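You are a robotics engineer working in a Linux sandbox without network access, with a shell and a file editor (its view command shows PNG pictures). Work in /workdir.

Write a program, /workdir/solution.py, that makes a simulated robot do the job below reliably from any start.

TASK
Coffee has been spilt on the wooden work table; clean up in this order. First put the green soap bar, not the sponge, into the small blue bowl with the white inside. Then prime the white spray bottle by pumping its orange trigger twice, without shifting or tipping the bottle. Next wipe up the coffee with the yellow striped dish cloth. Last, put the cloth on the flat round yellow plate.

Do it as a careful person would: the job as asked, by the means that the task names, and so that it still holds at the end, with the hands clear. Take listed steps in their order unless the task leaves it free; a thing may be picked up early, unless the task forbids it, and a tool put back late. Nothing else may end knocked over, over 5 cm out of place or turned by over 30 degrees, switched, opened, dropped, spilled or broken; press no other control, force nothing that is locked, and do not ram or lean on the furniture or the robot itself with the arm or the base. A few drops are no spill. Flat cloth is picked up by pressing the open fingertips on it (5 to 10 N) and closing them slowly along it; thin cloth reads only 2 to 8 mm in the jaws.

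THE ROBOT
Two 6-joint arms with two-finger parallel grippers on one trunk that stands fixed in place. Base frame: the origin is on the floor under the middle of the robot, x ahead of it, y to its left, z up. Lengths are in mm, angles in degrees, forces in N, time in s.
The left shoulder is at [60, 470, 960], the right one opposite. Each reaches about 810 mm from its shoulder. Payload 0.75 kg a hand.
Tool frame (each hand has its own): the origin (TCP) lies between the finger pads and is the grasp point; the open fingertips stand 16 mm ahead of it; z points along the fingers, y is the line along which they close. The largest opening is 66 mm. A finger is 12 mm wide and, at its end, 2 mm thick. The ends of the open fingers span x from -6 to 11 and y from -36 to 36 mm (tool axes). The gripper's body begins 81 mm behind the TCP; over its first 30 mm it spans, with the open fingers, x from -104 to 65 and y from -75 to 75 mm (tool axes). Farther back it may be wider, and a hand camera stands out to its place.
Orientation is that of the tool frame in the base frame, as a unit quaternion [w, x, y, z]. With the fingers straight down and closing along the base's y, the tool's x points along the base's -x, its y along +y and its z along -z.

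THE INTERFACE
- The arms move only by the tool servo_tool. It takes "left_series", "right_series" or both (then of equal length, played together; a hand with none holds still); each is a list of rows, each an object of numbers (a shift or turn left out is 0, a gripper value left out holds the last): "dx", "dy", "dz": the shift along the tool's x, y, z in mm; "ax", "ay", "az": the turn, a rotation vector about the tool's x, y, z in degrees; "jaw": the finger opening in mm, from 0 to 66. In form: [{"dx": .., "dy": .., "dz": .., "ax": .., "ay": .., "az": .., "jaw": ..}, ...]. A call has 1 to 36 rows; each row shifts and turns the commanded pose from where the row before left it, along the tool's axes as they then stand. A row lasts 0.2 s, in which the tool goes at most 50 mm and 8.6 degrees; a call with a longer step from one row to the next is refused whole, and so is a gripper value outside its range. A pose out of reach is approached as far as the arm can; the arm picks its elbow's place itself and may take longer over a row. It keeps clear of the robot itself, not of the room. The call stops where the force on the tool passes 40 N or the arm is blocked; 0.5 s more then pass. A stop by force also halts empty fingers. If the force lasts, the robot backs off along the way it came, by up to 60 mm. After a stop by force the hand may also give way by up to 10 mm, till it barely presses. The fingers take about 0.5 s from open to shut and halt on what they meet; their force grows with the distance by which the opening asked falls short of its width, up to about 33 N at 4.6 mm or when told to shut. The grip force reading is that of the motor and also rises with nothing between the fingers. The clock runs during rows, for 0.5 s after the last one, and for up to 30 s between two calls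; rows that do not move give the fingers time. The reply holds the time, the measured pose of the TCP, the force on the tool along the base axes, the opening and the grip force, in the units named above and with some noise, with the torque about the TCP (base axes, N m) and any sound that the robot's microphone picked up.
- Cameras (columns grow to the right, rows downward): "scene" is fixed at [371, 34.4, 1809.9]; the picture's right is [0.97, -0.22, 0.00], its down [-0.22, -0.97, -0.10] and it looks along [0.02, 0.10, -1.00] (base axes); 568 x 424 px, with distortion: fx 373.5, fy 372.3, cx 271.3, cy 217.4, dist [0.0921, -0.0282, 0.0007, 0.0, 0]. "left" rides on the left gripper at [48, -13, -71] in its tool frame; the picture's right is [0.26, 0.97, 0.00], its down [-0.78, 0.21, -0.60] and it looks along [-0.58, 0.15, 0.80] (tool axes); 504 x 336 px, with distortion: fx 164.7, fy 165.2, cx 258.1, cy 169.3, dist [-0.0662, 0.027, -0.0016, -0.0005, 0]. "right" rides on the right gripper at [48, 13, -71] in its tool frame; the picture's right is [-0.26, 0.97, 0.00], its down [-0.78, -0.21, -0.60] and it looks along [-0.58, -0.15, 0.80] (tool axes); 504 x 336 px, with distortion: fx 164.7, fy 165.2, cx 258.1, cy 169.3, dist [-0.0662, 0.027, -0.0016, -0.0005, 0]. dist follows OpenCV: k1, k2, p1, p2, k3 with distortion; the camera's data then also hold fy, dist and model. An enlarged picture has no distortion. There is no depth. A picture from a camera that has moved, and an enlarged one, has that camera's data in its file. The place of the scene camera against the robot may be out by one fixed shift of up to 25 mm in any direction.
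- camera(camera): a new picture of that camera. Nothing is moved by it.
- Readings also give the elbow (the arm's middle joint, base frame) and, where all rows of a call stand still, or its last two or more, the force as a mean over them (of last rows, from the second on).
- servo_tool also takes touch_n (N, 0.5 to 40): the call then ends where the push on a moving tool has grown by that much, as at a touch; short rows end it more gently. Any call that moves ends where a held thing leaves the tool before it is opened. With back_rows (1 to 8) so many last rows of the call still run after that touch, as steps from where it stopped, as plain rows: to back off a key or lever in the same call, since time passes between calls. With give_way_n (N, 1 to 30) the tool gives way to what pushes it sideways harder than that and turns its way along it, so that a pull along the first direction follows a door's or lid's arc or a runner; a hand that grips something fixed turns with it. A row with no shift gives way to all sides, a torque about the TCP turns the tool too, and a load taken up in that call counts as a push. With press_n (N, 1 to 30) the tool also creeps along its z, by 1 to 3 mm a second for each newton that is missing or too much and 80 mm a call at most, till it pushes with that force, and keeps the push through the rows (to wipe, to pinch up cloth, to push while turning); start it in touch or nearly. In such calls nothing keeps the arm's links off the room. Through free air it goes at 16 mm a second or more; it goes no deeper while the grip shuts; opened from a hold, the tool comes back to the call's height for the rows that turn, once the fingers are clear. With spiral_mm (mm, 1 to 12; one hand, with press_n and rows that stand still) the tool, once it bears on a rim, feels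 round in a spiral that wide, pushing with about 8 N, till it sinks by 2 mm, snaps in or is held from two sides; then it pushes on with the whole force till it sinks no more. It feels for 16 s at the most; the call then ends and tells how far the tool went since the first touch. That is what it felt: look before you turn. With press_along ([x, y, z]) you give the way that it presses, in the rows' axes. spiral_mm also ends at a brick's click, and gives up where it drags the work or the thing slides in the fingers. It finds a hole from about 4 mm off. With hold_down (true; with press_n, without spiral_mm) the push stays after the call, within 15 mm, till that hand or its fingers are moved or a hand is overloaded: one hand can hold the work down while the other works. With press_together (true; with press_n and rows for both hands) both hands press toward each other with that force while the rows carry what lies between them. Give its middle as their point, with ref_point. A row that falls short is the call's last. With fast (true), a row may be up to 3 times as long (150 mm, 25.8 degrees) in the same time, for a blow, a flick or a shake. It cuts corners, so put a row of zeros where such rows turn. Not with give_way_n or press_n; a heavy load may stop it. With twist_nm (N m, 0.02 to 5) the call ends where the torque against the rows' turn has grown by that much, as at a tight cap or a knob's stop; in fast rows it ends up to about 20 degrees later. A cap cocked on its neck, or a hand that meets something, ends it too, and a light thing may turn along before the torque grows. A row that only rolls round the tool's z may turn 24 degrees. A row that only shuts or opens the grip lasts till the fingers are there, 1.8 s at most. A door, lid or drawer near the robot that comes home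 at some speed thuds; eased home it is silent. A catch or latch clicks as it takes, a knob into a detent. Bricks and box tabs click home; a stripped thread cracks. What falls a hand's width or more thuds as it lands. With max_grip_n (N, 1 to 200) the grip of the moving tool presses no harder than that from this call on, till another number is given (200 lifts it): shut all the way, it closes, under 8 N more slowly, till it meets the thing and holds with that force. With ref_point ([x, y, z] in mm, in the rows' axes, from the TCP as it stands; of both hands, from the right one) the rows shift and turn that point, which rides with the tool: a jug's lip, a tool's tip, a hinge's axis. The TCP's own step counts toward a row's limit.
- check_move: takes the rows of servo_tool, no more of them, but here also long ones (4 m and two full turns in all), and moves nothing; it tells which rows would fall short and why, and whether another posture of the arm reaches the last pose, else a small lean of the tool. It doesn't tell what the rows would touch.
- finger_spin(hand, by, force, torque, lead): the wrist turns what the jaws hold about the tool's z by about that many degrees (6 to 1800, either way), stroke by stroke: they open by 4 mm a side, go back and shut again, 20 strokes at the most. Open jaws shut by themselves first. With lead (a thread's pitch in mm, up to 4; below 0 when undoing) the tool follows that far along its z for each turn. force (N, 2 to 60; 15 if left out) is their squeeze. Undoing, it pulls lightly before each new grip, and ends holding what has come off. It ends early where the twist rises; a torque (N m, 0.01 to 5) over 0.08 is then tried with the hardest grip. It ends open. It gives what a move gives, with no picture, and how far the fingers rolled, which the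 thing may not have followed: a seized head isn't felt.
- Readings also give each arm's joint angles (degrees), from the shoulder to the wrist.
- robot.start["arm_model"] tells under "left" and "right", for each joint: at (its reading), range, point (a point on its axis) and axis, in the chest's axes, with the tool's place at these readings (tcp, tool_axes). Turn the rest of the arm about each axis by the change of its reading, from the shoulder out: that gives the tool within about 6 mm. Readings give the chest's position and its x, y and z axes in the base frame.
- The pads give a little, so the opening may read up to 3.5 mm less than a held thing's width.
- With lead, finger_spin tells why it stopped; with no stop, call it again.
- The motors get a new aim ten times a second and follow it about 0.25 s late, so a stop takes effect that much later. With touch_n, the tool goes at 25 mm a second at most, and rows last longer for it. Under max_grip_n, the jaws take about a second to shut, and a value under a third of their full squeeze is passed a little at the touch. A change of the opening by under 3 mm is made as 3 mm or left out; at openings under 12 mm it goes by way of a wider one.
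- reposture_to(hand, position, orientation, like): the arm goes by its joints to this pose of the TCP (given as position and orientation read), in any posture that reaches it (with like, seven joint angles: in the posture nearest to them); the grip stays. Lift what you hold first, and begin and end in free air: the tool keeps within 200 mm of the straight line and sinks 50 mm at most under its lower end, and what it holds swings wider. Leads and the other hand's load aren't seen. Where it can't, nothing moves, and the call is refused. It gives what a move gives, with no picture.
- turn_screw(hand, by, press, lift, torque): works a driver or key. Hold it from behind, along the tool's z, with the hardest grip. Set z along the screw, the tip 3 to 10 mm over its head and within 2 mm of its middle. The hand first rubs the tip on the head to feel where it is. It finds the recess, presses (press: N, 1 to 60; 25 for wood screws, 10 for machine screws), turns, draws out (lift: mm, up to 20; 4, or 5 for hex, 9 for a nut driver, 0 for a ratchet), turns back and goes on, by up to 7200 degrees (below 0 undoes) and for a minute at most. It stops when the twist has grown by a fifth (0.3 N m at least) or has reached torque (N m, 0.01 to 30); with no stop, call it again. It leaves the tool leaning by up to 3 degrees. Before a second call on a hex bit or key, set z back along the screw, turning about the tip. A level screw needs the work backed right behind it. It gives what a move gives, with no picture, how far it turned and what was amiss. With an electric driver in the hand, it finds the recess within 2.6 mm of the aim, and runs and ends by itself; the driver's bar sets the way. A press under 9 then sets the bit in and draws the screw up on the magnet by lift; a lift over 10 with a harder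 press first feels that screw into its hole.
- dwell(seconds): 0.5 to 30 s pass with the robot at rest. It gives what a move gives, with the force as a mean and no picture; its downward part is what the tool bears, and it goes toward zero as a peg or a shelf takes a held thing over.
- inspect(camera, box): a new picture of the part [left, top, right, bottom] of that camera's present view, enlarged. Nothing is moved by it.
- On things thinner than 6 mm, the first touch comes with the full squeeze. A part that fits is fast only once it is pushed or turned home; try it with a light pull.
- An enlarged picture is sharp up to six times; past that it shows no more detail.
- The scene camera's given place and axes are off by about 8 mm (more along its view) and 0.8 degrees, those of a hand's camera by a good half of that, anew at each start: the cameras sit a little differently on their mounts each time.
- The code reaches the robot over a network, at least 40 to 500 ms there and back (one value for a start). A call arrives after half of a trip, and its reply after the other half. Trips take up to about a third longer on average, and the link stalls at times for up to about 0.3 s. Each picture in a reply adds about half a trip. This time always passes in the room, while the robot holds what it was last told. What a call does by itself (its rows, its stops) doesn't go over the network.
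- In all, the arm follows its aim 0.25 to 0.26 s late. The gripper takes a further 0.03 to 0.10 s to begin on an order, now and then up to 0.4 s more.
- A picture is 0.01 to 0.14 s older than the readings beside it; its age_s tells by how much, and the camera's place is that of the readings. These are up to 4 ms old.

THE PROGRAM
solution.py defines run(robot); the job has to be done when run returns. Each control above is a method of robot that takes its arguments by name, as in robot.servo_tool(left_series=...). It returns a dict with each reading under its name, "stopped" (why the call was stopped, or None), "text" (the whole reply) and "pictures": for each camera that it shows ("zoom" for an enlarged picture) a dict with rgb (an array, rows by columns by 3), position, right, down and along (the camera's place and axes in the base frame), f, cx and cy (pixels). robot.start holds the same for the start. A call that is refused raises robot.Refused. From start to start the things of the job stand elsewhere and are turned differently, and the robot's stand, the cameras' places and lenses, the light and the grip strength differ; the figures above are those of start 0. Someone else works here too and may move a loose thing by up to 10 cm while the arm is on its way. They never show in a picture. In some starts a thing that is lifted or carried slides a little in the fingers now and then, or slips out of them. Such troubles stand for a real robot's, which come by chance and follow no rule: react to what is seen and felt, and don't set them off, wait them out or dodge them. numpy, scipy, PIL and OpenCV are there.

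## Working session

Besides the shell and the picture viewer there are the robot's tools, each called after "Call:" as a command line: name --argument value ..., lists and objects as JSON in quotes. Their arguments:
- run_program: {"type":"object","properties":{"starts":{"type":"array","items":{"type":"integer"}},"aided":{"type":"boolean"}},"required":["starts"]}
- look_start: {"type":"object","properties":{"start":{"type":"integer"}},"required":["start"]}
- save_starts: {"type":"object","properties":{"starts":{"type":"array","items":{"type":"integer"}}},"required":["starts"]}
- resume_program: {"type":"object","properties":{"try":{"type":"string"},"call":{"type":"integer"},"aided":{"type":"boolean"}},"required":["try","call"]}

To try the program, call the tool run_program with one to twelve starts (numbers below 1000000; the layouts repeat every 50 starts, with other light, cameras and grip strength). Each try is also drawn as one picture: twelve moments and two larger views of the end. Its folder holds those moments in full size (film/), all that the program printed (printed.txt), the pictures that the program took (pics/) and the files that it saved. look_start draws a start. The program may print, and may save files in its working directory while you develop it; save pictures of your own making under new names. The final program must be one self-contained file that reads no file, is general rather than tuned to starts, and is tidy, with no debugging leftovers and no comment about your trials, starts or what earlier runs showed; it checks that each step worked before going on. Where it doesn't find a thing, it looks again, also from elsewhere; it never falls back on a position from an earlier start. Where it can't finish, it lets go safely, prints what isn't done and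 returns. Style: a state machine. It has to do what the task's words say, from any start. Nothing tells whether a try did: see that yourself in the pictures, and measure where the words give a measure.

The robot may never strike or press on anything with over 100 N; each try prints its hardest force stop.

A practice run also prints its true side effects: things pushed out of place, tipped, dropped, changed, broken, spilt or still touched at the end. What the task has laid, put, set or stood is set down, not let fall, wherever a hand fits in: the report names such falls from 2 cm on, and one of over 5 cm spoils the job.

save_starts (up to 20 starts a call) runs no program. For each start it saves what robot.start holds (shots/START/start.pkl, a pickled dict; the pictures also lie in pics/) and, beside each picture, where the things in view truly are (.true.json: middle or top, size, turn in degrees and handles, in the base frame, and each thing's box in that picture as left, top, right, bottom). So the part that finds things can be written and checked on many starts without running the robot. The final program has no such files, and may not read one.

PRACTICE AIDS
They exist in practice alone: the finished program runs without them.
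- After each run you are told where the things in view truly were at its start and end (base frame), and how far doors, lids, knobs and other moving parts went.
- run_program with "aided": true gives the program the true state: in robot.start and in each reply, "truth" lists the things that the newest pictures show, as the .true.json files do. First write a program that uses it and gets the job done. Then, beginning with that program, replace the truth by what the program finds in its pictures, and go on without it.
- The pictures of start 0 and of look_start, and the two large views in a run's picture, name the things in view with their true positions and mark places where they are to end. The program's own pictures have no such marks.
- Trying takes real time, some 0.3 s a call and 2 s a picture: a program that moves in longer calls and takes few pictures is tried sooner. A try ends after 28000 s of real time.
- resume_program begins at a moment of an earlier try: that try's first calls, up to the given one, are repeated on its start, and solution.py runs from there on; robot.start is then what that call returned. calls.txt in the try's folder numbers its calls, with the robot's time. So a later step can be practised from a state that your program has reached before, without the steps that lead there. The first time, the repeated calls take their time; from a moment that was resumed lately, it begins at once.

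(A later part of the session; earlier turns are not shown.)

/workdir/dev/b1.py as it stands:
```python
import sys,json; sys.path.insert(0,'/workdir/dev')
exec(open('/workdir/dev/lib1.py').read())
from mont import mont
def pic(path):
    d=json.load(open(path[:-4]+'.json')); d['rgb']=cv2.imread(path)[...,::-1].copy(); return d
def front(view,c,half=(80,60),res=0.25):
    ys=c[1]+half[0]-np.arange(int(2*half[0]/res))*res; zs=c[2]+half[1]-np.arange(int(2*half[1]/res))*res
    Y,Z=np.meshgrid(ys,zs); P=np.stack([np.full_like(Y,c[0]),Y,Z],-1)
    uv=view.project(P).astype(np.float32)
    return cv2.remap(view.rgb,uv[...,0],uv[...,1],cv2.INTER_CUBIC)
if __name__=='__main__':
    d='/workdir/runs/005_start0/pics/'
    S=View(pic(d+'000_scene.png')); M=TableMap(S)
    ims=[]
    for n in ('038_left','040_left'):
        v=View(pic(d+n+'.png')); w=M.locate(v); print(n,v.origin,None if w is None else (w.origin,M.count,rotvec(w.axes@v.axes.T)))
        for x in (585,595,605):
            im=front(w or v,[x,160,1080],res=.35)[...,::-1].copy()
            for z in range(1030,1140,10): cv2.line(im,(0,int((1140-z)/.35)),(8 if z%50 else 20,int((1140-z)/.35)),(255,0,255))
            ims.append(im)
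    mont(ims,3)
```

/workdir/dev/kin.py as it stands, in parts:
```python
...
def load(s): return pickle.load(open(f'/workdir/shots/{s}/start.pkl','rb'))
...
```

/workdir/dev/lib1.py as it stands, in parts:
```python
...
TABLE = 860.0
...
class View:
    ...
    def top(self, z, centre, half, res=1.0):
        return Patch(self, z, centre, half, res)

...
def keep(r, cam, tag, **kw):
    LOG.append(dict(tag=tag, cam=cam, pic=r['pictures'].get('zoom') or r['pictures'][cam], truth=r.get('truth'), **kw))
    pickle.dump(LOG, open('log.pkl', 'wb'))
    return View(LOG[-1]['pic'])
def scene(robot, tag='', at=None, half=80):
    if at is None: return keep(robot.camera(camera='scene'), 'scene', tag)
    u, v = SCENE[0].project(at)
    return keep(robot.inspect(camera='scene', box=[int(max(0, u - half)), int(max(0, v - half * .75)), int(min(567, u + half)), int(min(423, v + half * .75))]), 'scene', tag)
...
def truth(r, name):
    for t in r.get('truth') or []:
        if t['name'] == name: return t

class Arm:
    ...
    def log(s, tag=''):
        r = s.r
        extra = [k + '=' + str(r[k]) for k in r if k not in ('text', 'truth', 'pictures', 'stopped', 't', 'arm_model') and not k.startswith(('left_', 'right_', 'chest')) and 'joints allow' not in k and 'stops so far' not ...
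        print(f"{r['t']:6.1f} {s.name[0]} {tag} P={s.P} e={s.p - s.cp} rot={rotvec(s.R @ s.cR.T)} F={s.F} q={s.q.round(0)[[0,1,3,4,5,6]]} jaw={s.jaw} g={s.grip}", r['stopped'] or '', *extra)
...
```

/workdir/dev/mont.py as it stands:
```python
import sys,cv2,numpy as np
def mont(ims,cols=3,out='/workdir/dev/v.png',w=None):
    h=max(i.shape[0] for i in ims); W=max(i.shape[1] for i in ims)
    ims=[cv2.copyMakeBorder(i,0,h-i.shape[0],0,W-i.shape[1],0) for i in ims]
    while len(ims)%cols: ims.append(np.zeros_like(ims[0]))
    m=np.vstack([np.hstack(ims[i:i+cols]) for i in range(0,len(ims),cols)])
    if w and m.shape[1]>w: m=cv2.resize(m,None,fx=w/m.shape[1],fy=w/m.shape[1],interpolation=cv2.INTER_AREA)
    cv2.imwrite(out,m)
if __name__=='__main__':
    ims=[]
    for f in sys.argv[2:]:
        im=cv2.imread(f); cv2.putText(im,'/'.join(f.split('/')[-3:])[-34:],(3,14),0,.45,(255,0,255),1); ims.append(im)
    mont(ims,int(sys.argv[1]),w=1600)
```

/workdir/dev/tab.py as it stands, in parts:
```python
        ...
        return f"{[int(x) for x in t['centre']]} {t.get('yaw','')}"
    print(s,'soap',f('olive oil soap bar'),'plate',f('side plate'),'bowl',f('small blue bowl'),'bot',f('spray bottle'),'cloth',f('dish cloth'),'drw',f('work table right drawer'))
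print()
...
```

View /workdir/dev/v.png

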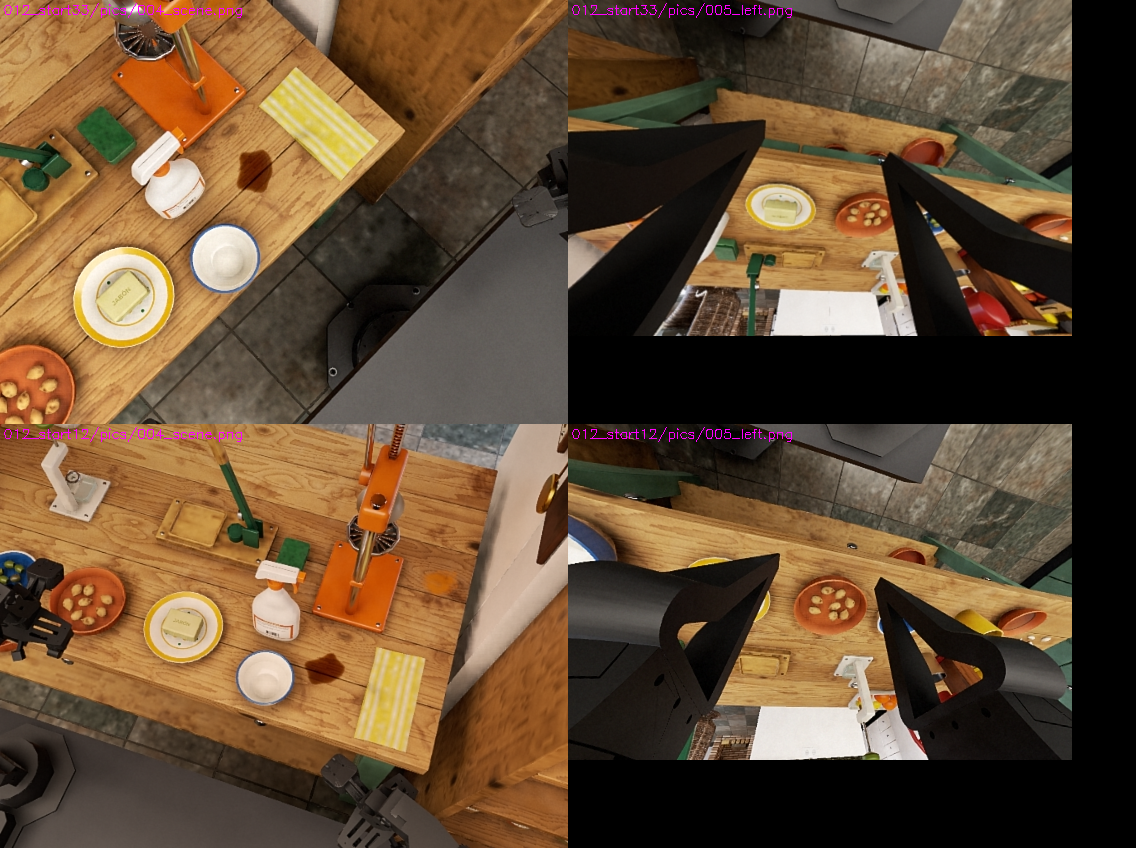

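```bash
cd /workdir && cat > dev/b3.py <<'E'
from b1 import *
import glob
from kin import load
ims=[]
for s in range(40):
    d=load(s); v=View(d['pictures']['scene'])
    T={t['name']:t for t in json.load(open(glob.glob(f'/workdir/shots/{s}/pics/*scene.true.json')[0]))['things']}
    c=np.array(T['side plate']['centre'])
    p=v.top(TABLE,[600,100],[170,330],2.0)
    px=p.rgb.reshape(-1,3).astype(float); px=px[px.max(1)>60]
    wood=np.median(px,0)
    def box(n,f=.25):
        if n not in T: return np.zeros(3)
        l,t,r,b=T[n]['box']; w,h=(r-l)*f/2,(b-t)*f/2; cx,cy=(l+r)/2,(t+b)/2
        return np.median(v.rgb[int(cy-h):int(cy+h)+1,int(cx-w):int(cx+w)+1].reshape(-1,3),0)
    g=np.array([200,155,100])/wood
    print(s,'wood',wood,'soap',box('olive oil soap bar'),'->',box('olive oil soap bar')*g,'bowl',box('small blue bowl'),'->',box('small blue bowl')*g)
    p=v.top(TABLE,c+[20,-220,0],[190,370],2.0)
    ims.append(np.clip(p.rgb*g*.85,0,255).astype(np.uint8)[...,::-1].copy())
    cv2.putText(ims[-1],str(s),(3,14),0,.5,(255,0,255),2)
mont(ims[:20],4); mont(ims[20:],4,out='/workdir/dev/v2.png')
E
cd dev; python3 b3.py
```

```text
0 wood [189. 142.  88.] soap [224. 220. 172.] -> [237.  240.1 195.5] bowl [222. 221. 216.] -> [234.9 241.2 245.5]
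1 wood [210. 160.  94.] soap [245. 238. 178.] -> [233.3 230.6 189.4] bowl [253.5 251.  237. ] -> [241.4 243.2 252.1]
2 wood [203. 146.  78.] soap [240. 230. 159.] -> [236.5 244.2 203.8] bowl [250. 243. 225.] -> [246.3 258.  288.5]
3 wood [180. 119.  66.] soap [226. 214. 156.] -> [251.1 278.7 236.4] bowl [219. 209. 195.] -> [243.3 272.2 295.5]
4 wood [193. 151.  93.] soap [219. 210. 164.] -> [226.9 215.6 176.3] bowl [226. 220. 209.] -> [234.2 225.8 224.7]
5 wood [177. 116.  62.] soap [219. 207. 144.] -> [247.5 276.6 232.3] bowl [223.  215.  198.5] -> [252.  287.3 320.2]
6 wood [199. 140.  75.] soap [230. 209. 144.] -> [231.2 231.4 192. ] bowl [237. 219. 198.] -> [238.2 242.5 264. ]
7 wood [182. 127.  70.] soap [214.  198.5 138. ] -> [235.2 242.3 197.1] bowl [215.5 203.  186. ] -> [236.8 247.8 265.7]
8 wood [198. 137.  77.] soap [233. 220. 168.] -> [235.4 248.9 218.2] bowl [233. 222. 208.] -> [235.4 251.2 270.1]
9 wood [167. 121.  70.] soap [187. 178. 129.] -> [224.  228.  184.3] bowl [203. 198. 189.] -> [243.1 253.6 270. ]
10 wood [202. 146.  83.] soap [230. 216. 164.] -> [227.7 229.3 197.6] bowl [232. 220. 205.] -> [229.7 233.6 247. ]
11 wood [159. 112.  66.] soap [194.  193.5 144. ] -> [244.  267.8 218.2] bowl [208. 212. 204.] -> [261.6 293.4 309.1]
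12 wood [178. 107.  53.] soap [212. 187. 126.] -> [238.2 270.9 237.7] bowl [219.5 196.  174. ] -> [246.6 283.9 328.3]
13 wood [181. 123.  66.] soap [217. 204. 143.] -> [239.8 257.1 216.7] bowl [220. 211. 194.] -> [243.1 265.9 293.9]
14 wood [183. 117.  60.] soap [37. 28. 22.] -> [40.4 37.1 36.7] bowl [229. 214. 192.] -> [250.3 283.5 320. ]
15 wood [196. 136.  80.] soap [240.  231.  176.5] -> [244.9 263.3 220.6] bowl [246. 239. 227.] -> [251.  272.4 283.8]
16 wood [174. 120.  66.] soap [213. 206. 152.] -> [244.8 266.1 230.3] bowl [219. 216. 202.] -> [251.7 279.  306.1]
17 wood [159. 144.  94.] soap [187. 215. 182.] -> [235.2 231.4 193.6] bowl [197. 230. 243.] -> [247.8 247.6 258.5]
18 wood [210. 150.  84.] soap [250. 241. 184.] -> [238.1 249.  219. ] bowl [252.  246.5 232.5] -> [240.  254.7 276.8]
19 wood [191. 151.  92.] soap [225. 224. 177.] -> [235.6 229.9 192.4] bowl [230. 232. 224.] -> [240.8 238.1 243.5]
20 wood [179. 129.  76.] soap [207. 198. 144.] -> [231.3 237.9 189.5] bowl [218. 213. 202.] -> [243.6 255.9 265.8]
21 wood [185. 126.  74.] soap [213. 204. 150.] -> [230.3 251.  202.7] bowl [223. 216. 206.] -> [241.1 265.7 278.4]
22 wood [197. 127.  66.] soap [242. 227. 167.] -> [245.7 277.  253. ] bowl [242. 230. 211.] -> [245.7 280.7 319.7]
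23 wood [193. 131.  70.] soap [222.5 206.  145.5] -> [230.6 243.7 207.9] bowl [228. 215. 196.] -> [236.3 254.4 280. ]
24 wood [192. 141.  80.] soap [221. 215. 162.] -> [230.2 236.3 202.5] bowl [230. 226. 215.] -> [239.6 248.4 268.8]
25 wood [182. 130.  71.] soap [213. 198. 138.] -> [234.1 236.1 194.4] bowl [222. 210. 193.] -> [244.  250.4 271.8]
26 wood [180. 133.  71.] soap [205. 199. 147.] -> [227.8 231.9 207. ] bowl [0. 0. 0.] -> [0. 0. 0.]
27 wood [185. 141.  89.] soap [216. 214. 169.] -> [233.5 235.2 189.9] bowl [0. 0. 0.] -> [0. 0. 0.]
28 wood [218. 143.  78.] soap [254. 244. 173.] -> [233.  264.5 221.8] bowl [255. 253. 234.] -> [233.9 274.2 300. ]
29 wood [172. 114.  59.] soap [204. 193. 133.] -> [237.2 262.4 225.4] bowl [213. 205. 191.] -> [247.7 278.7 323.7]
30 wood [195. 134.  72.] soap [225.5 212.  144. ] -> [231.3 245.2 200. ] bowl [233.5 222.  203. ] -> [239.5 256.8 281.9]
31 wood [192. 137.  76.] soap [234. 220. 165.] -> [243.8 248.9 217.1] bowl [235. 224. 209.] -> [244.8 253.4 275. ]
32 wood [194. 143.  82.] soap [227. 214. 157.] -> [234.  232.  191.5] bowl [228.  218.5 202. ] -> [235.1 236.8 246.3]
33 wood [194. 142.  79.] soap [230. 217. 155.] -> [237.1 236.9 196.2] bowl [238. 228. 212.] -> [245.4 248.9 268.4]
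34 wood [189. 141.  81.] soap [217. 209. 161.] -> [229.6 229.8 198.8] bowl [221. 216. 206.] -> [233.9 237.4 254.3]
35 wood [191. 134.  73.] soap [228. 216. 150.] -> [238.7 249.9 205.5] bowl [232. 224. 206.] -> [242.9 259.1 282.2]
36 wood [171. 122.  67.] soap [198. 190. 134.] -> [231.6 241.4 200. ] bowl [204.5 199.  185. ] -> [239.2 252.8 276.1]
37 wood [202. 148.  82.] soap [229. 207. 153.] -> [226.7 216.8 186.6] bowl [235.  215.  195.5] -> [232.7 225.2 238.4]
38 wood [188. 138.  79.] soap [214.  205.5 150.5] -> [227.7 230.8 190.5] bowl [217. 211. 199.] -> [230.9 237.  251.9]
39 wood [190. 142.  86.] soap [220. 214. 164.] -> [231.6 233.6 190.7] bowl [0. 0. 0.] -> [0. 0. 0.]
```

View /workdir/dev/v.png

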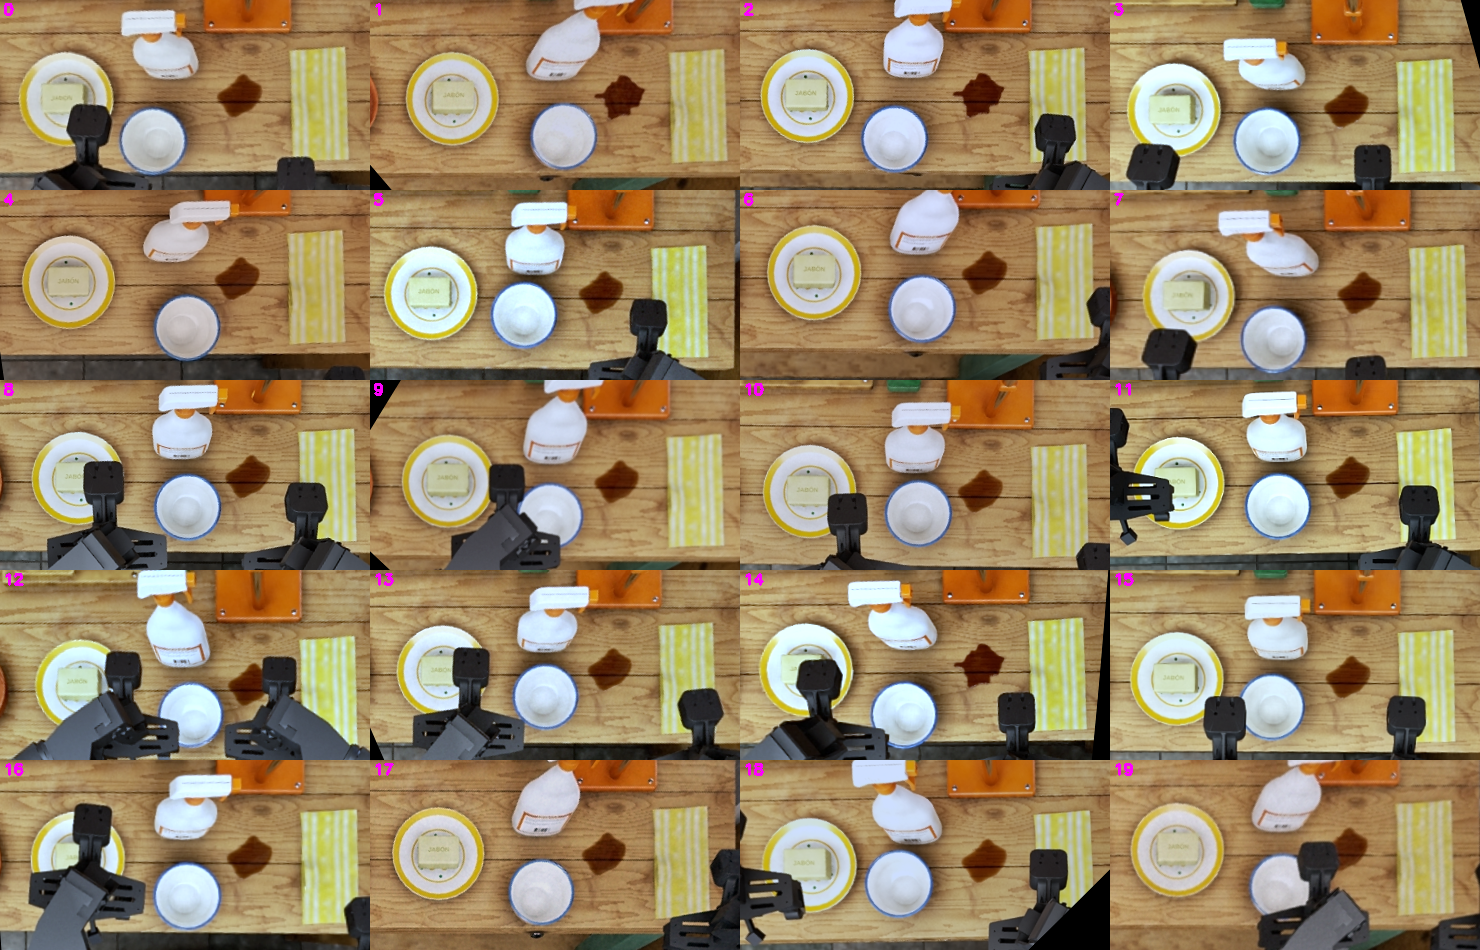

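```bash
cd /workdir && sed -n 18,26p runs/012_start0/calls.txt; cat > dev/e7.py <<'E'
def state(robot, tag):
    r = robot.camera(camera='left')
    b, t = truth(r, 'spray bottle'), truth(r, 'spray bottle trigger')
    print('      ', tag, b and (b['centre'], b['yaw'], b['tilt']), t and (t['now'], t['handles']))
def sw(mm, **k):
    return dict(ax=float(np.degrees(mm / 199.7)), dy=-float(mm), **k)
def run(robot):
    def do(rows, **k):
        r = robot.servo_tool(left_series=rows + [{'dx': 0.}] * 2, **k)
        print(r['left_position'], r['left_opening'], r['left_finger_force'], r['stopped'], r.get('heard')); state(robot, '')
    for i in range(2):
        VARIANT
E
sed 's/VARIANT/do([sw(2, jaw=60), sw(2, jaw=55), sw(2, jaw=50), sw(2, jaw=45), sw(0, jaw=0)]); do([sw(0,jaw=48), sw(-2, jaw=52), sw(-2, jaw=56), sw(-2, jaw=60), sw(-2, jaw=66)])/' dev/e7.py | cat dev/lib1.py - > solution.py
```

```text
18 29.8 s servo_tool
19 30.2 s camera
20 31.9 s servo_tool
21 32.3 s camera
22 32.7 s camera
23 34.5 s servo_tool
24 34.8 s camera
25 35.2 s camera
26 37.0 s servo_tool
```

Call:
resume_program --try "012_start0" --call 18 --aided true

```text
start 0: the program ran to its end; ended at 41 s after 8 calls; force stops 0; side effects: none; picture: runs/013_start0/film.png
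truly, at the start (base frame, mm): olive oil soap bar middle [520.0, 370.0, 884.0], turned -90.0 degrees; grater bowl top [436.0, 196.0, 867.0], turned 9.0 degrees; spray bottle trigger middle [590.0, 131.0, 1085.0], turned to -0.0 degrees (shut 0.0, open 20.0); dish cloth middle [510.0, -117.0, 862.0], its own corners [[398.0, -67.0, 861.0], [399.0, -68.0, 863.0], [614.0, -63.0, 863.0], [616.0, -61.0, 861.0]], 54% lying open; side plate middle [520.0, 370.0, 869.0], turned -90.0 degrees; small blue bowl middle [436.0, 196.0, 891.0], turned 9.0 degrees; spray bottle middle [590.0, 167.0, 995.0], turned 90.0 degrees; almond middle [497.0, 566.0, 875.0], turned 64.0 degrees; almond middle [465.0, 583.0, 875.0], turned 95.0 degrees; work table right drawer middle [590.0, 145.0, 731.0], slid to 0.0 (shut 0.0, open 340.0); almond middle [530.0, 568.0, 875.0], turned 74.0 degrees; almond middle [472.0, 612.0, 875.0], turned -21.0 degrees
truly, at the end (base frame, mm): olive oil soap bar middle [520.0, 370.0, 884.0], turned -90.0 degrees; grater bowl top [436.0, 196.0, 867.0], turned 9.0 degrees; spray bottle trigger middle [593.0, 128.0, 1085.0], turned to -0.0 degrees (shut 0.0, open 20.0); dish cloth middle [510.0, -117.0, 862.0], its own corners [[398.0, -67.0, 861.0], [399.0, -68.0, 863.0], [614.0, -63.0, 863.0], [616.0, -61.0, 861.0]], 54% lying open; side plate middle [520.0, 370.0, 869.0], turned -90.0 degrees; spray bottle middle [590.0, 165.0, 995.0], turned 94.0 degrees; small blue bowl middle [436.0, 196.0, 891.0], turned 9.0 degrees; sponge middle [770.0, 190.0, 876.0]; citrus press ram middle [790.0, 20.0, 1177.0], slid to -0.0 (shut 0.0, open 75.0); almond cracker lever middle [790.0, 342.0, 1104.0], turned to -75.0 degrees (shut -75.0, open 3.0); work table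 right drawer middle [590.0, 145.0, 731.0], slid to 0.0 (shut 0.0, open 340.0); citrus press lever middle [743.0, 63.0, 1380.0], turned to -0.0 degrees (shut 0.0, open 100.0); tomato jar middle [486.0, -389.0, 902.0], turned -87.0 degrees; tomato jar middle [485.0, -517.0, 902.0], turned -110.0 degrees
truly, parts that move: spray bottle trigger turns from 0 (shut) to 20 (open) degrees: -0 at the start, -0 to 20 on the way, -0 at the end; work table right drawer slides from 0 (shut) to 340 (open) mm: 0 at the start, 0 to 0 on the way, 0 at the end; almond cracker lever turns from -75 (shut) to 3 (open) degrees: -75 at the start, -75 to -75 on the way, -75 at the end; citrus press ram slides from 0 (shut) to 75 (open) mm: -0 at the start, -0 to -0 on the way, -0 at the end; citrus press lever turns from 0 (shut) to 100 (open) degrees: -0 at the start, -0 to -0 on the way, -0 at the end
[591.5, 159.1, 1062.7] 45.8 31.5 None click
        ([590.0, 165.0, 995.0], 93.0, 1) (20.0, [[591.0, 133.0, 1079.0]])
[591.3, 152.0, 1062.6] 66.1 0.1 None None
        ([590.0, 163.0, 995.0], 93.0, 0) (-0.0, [[592.0, 120.0, 1080.0]])
[591.7, 159.1, 1062.0] 45.1 32.2 None click
        ([590.0, 165.0, 995.0], 95.0, 1) (20.0, [[593.0, 133.0, 1079.0]])
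[591.6, 151.5, 1062.1] 65.8 0.1 None None
        ([590.0, 165.0, 995.0], 94.0, 0) (-0.0, [[593.0, 122.0, 1080.0]])
```

```bash
cd /workdir && cat > dev/b4.py <<'E'
from b1 import *
import glob
from kin import load
def feats(rgb,wood):
    L=np.log(rgb.astype(np.float32)+8)-np.log(wood+8)
    a,b=L[...,0]-L[...,1],L[...,1]-L[...,2]
    return .5*a+.865*b,-.865*a+.5*b,L[...,1],L[...,0]
def woodof(v):
    p=v.top(TABLE,[600,100],[170,330],4.0)
    px=p.rgb.reshape(-1,3).astype(float); px=px[(px[:,0]>90)&(px[:,0]>1.35*px[:,2])]
    return np.median(px,0)
if __name__=='__main__':
    ims=[]
    for f in ['shots/4/pics/000_scene','shots/12/pics/000_scene','shots/28/pics/000_scene','shots/9/pics/000_scene','runs/008_start0/pics/007_left']:
        v=View(pic('/workdir/'+f+'.png')); w=woodof(v); print(w)
        p=v.top(TABLE,[530,100],[200,400],2.0)
        u,g,l,r=feats(p.rgb,w)
        ims+=[p.rgb[...,::-1].copy()]+[cv2.applyColorMap(np.clip(128+x*k,0,255).astype(np.uint8),cv2.COLORMAP_JET) for x,k in ((u,110),(g,400),(r,128))]
    mont(ims,4)
    for f in sorted(glob.glob('/workdir/runs/012_start0/pics/*left.png'))[:7]:
        v=View(pic(f)); print(f[-12:],woodof(v))
E
cd dev; python3 b4.py
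```

```text
[189. 145.  88.]
[177. 105.  51.]
[217. 140.  75.]
[163. 115.  65.]
[187. 144.  87.]
000_left.png [189. 139.  84.]
004_left.png [189. 150.  93.]
008_left.png [192. 138.  85.]
013_left.png [194. 129.  78.]
023_left.png [180. 113.  67.]
025_left.png [188. 139.  90.]
026_left.png [207. 153.  99.]
```

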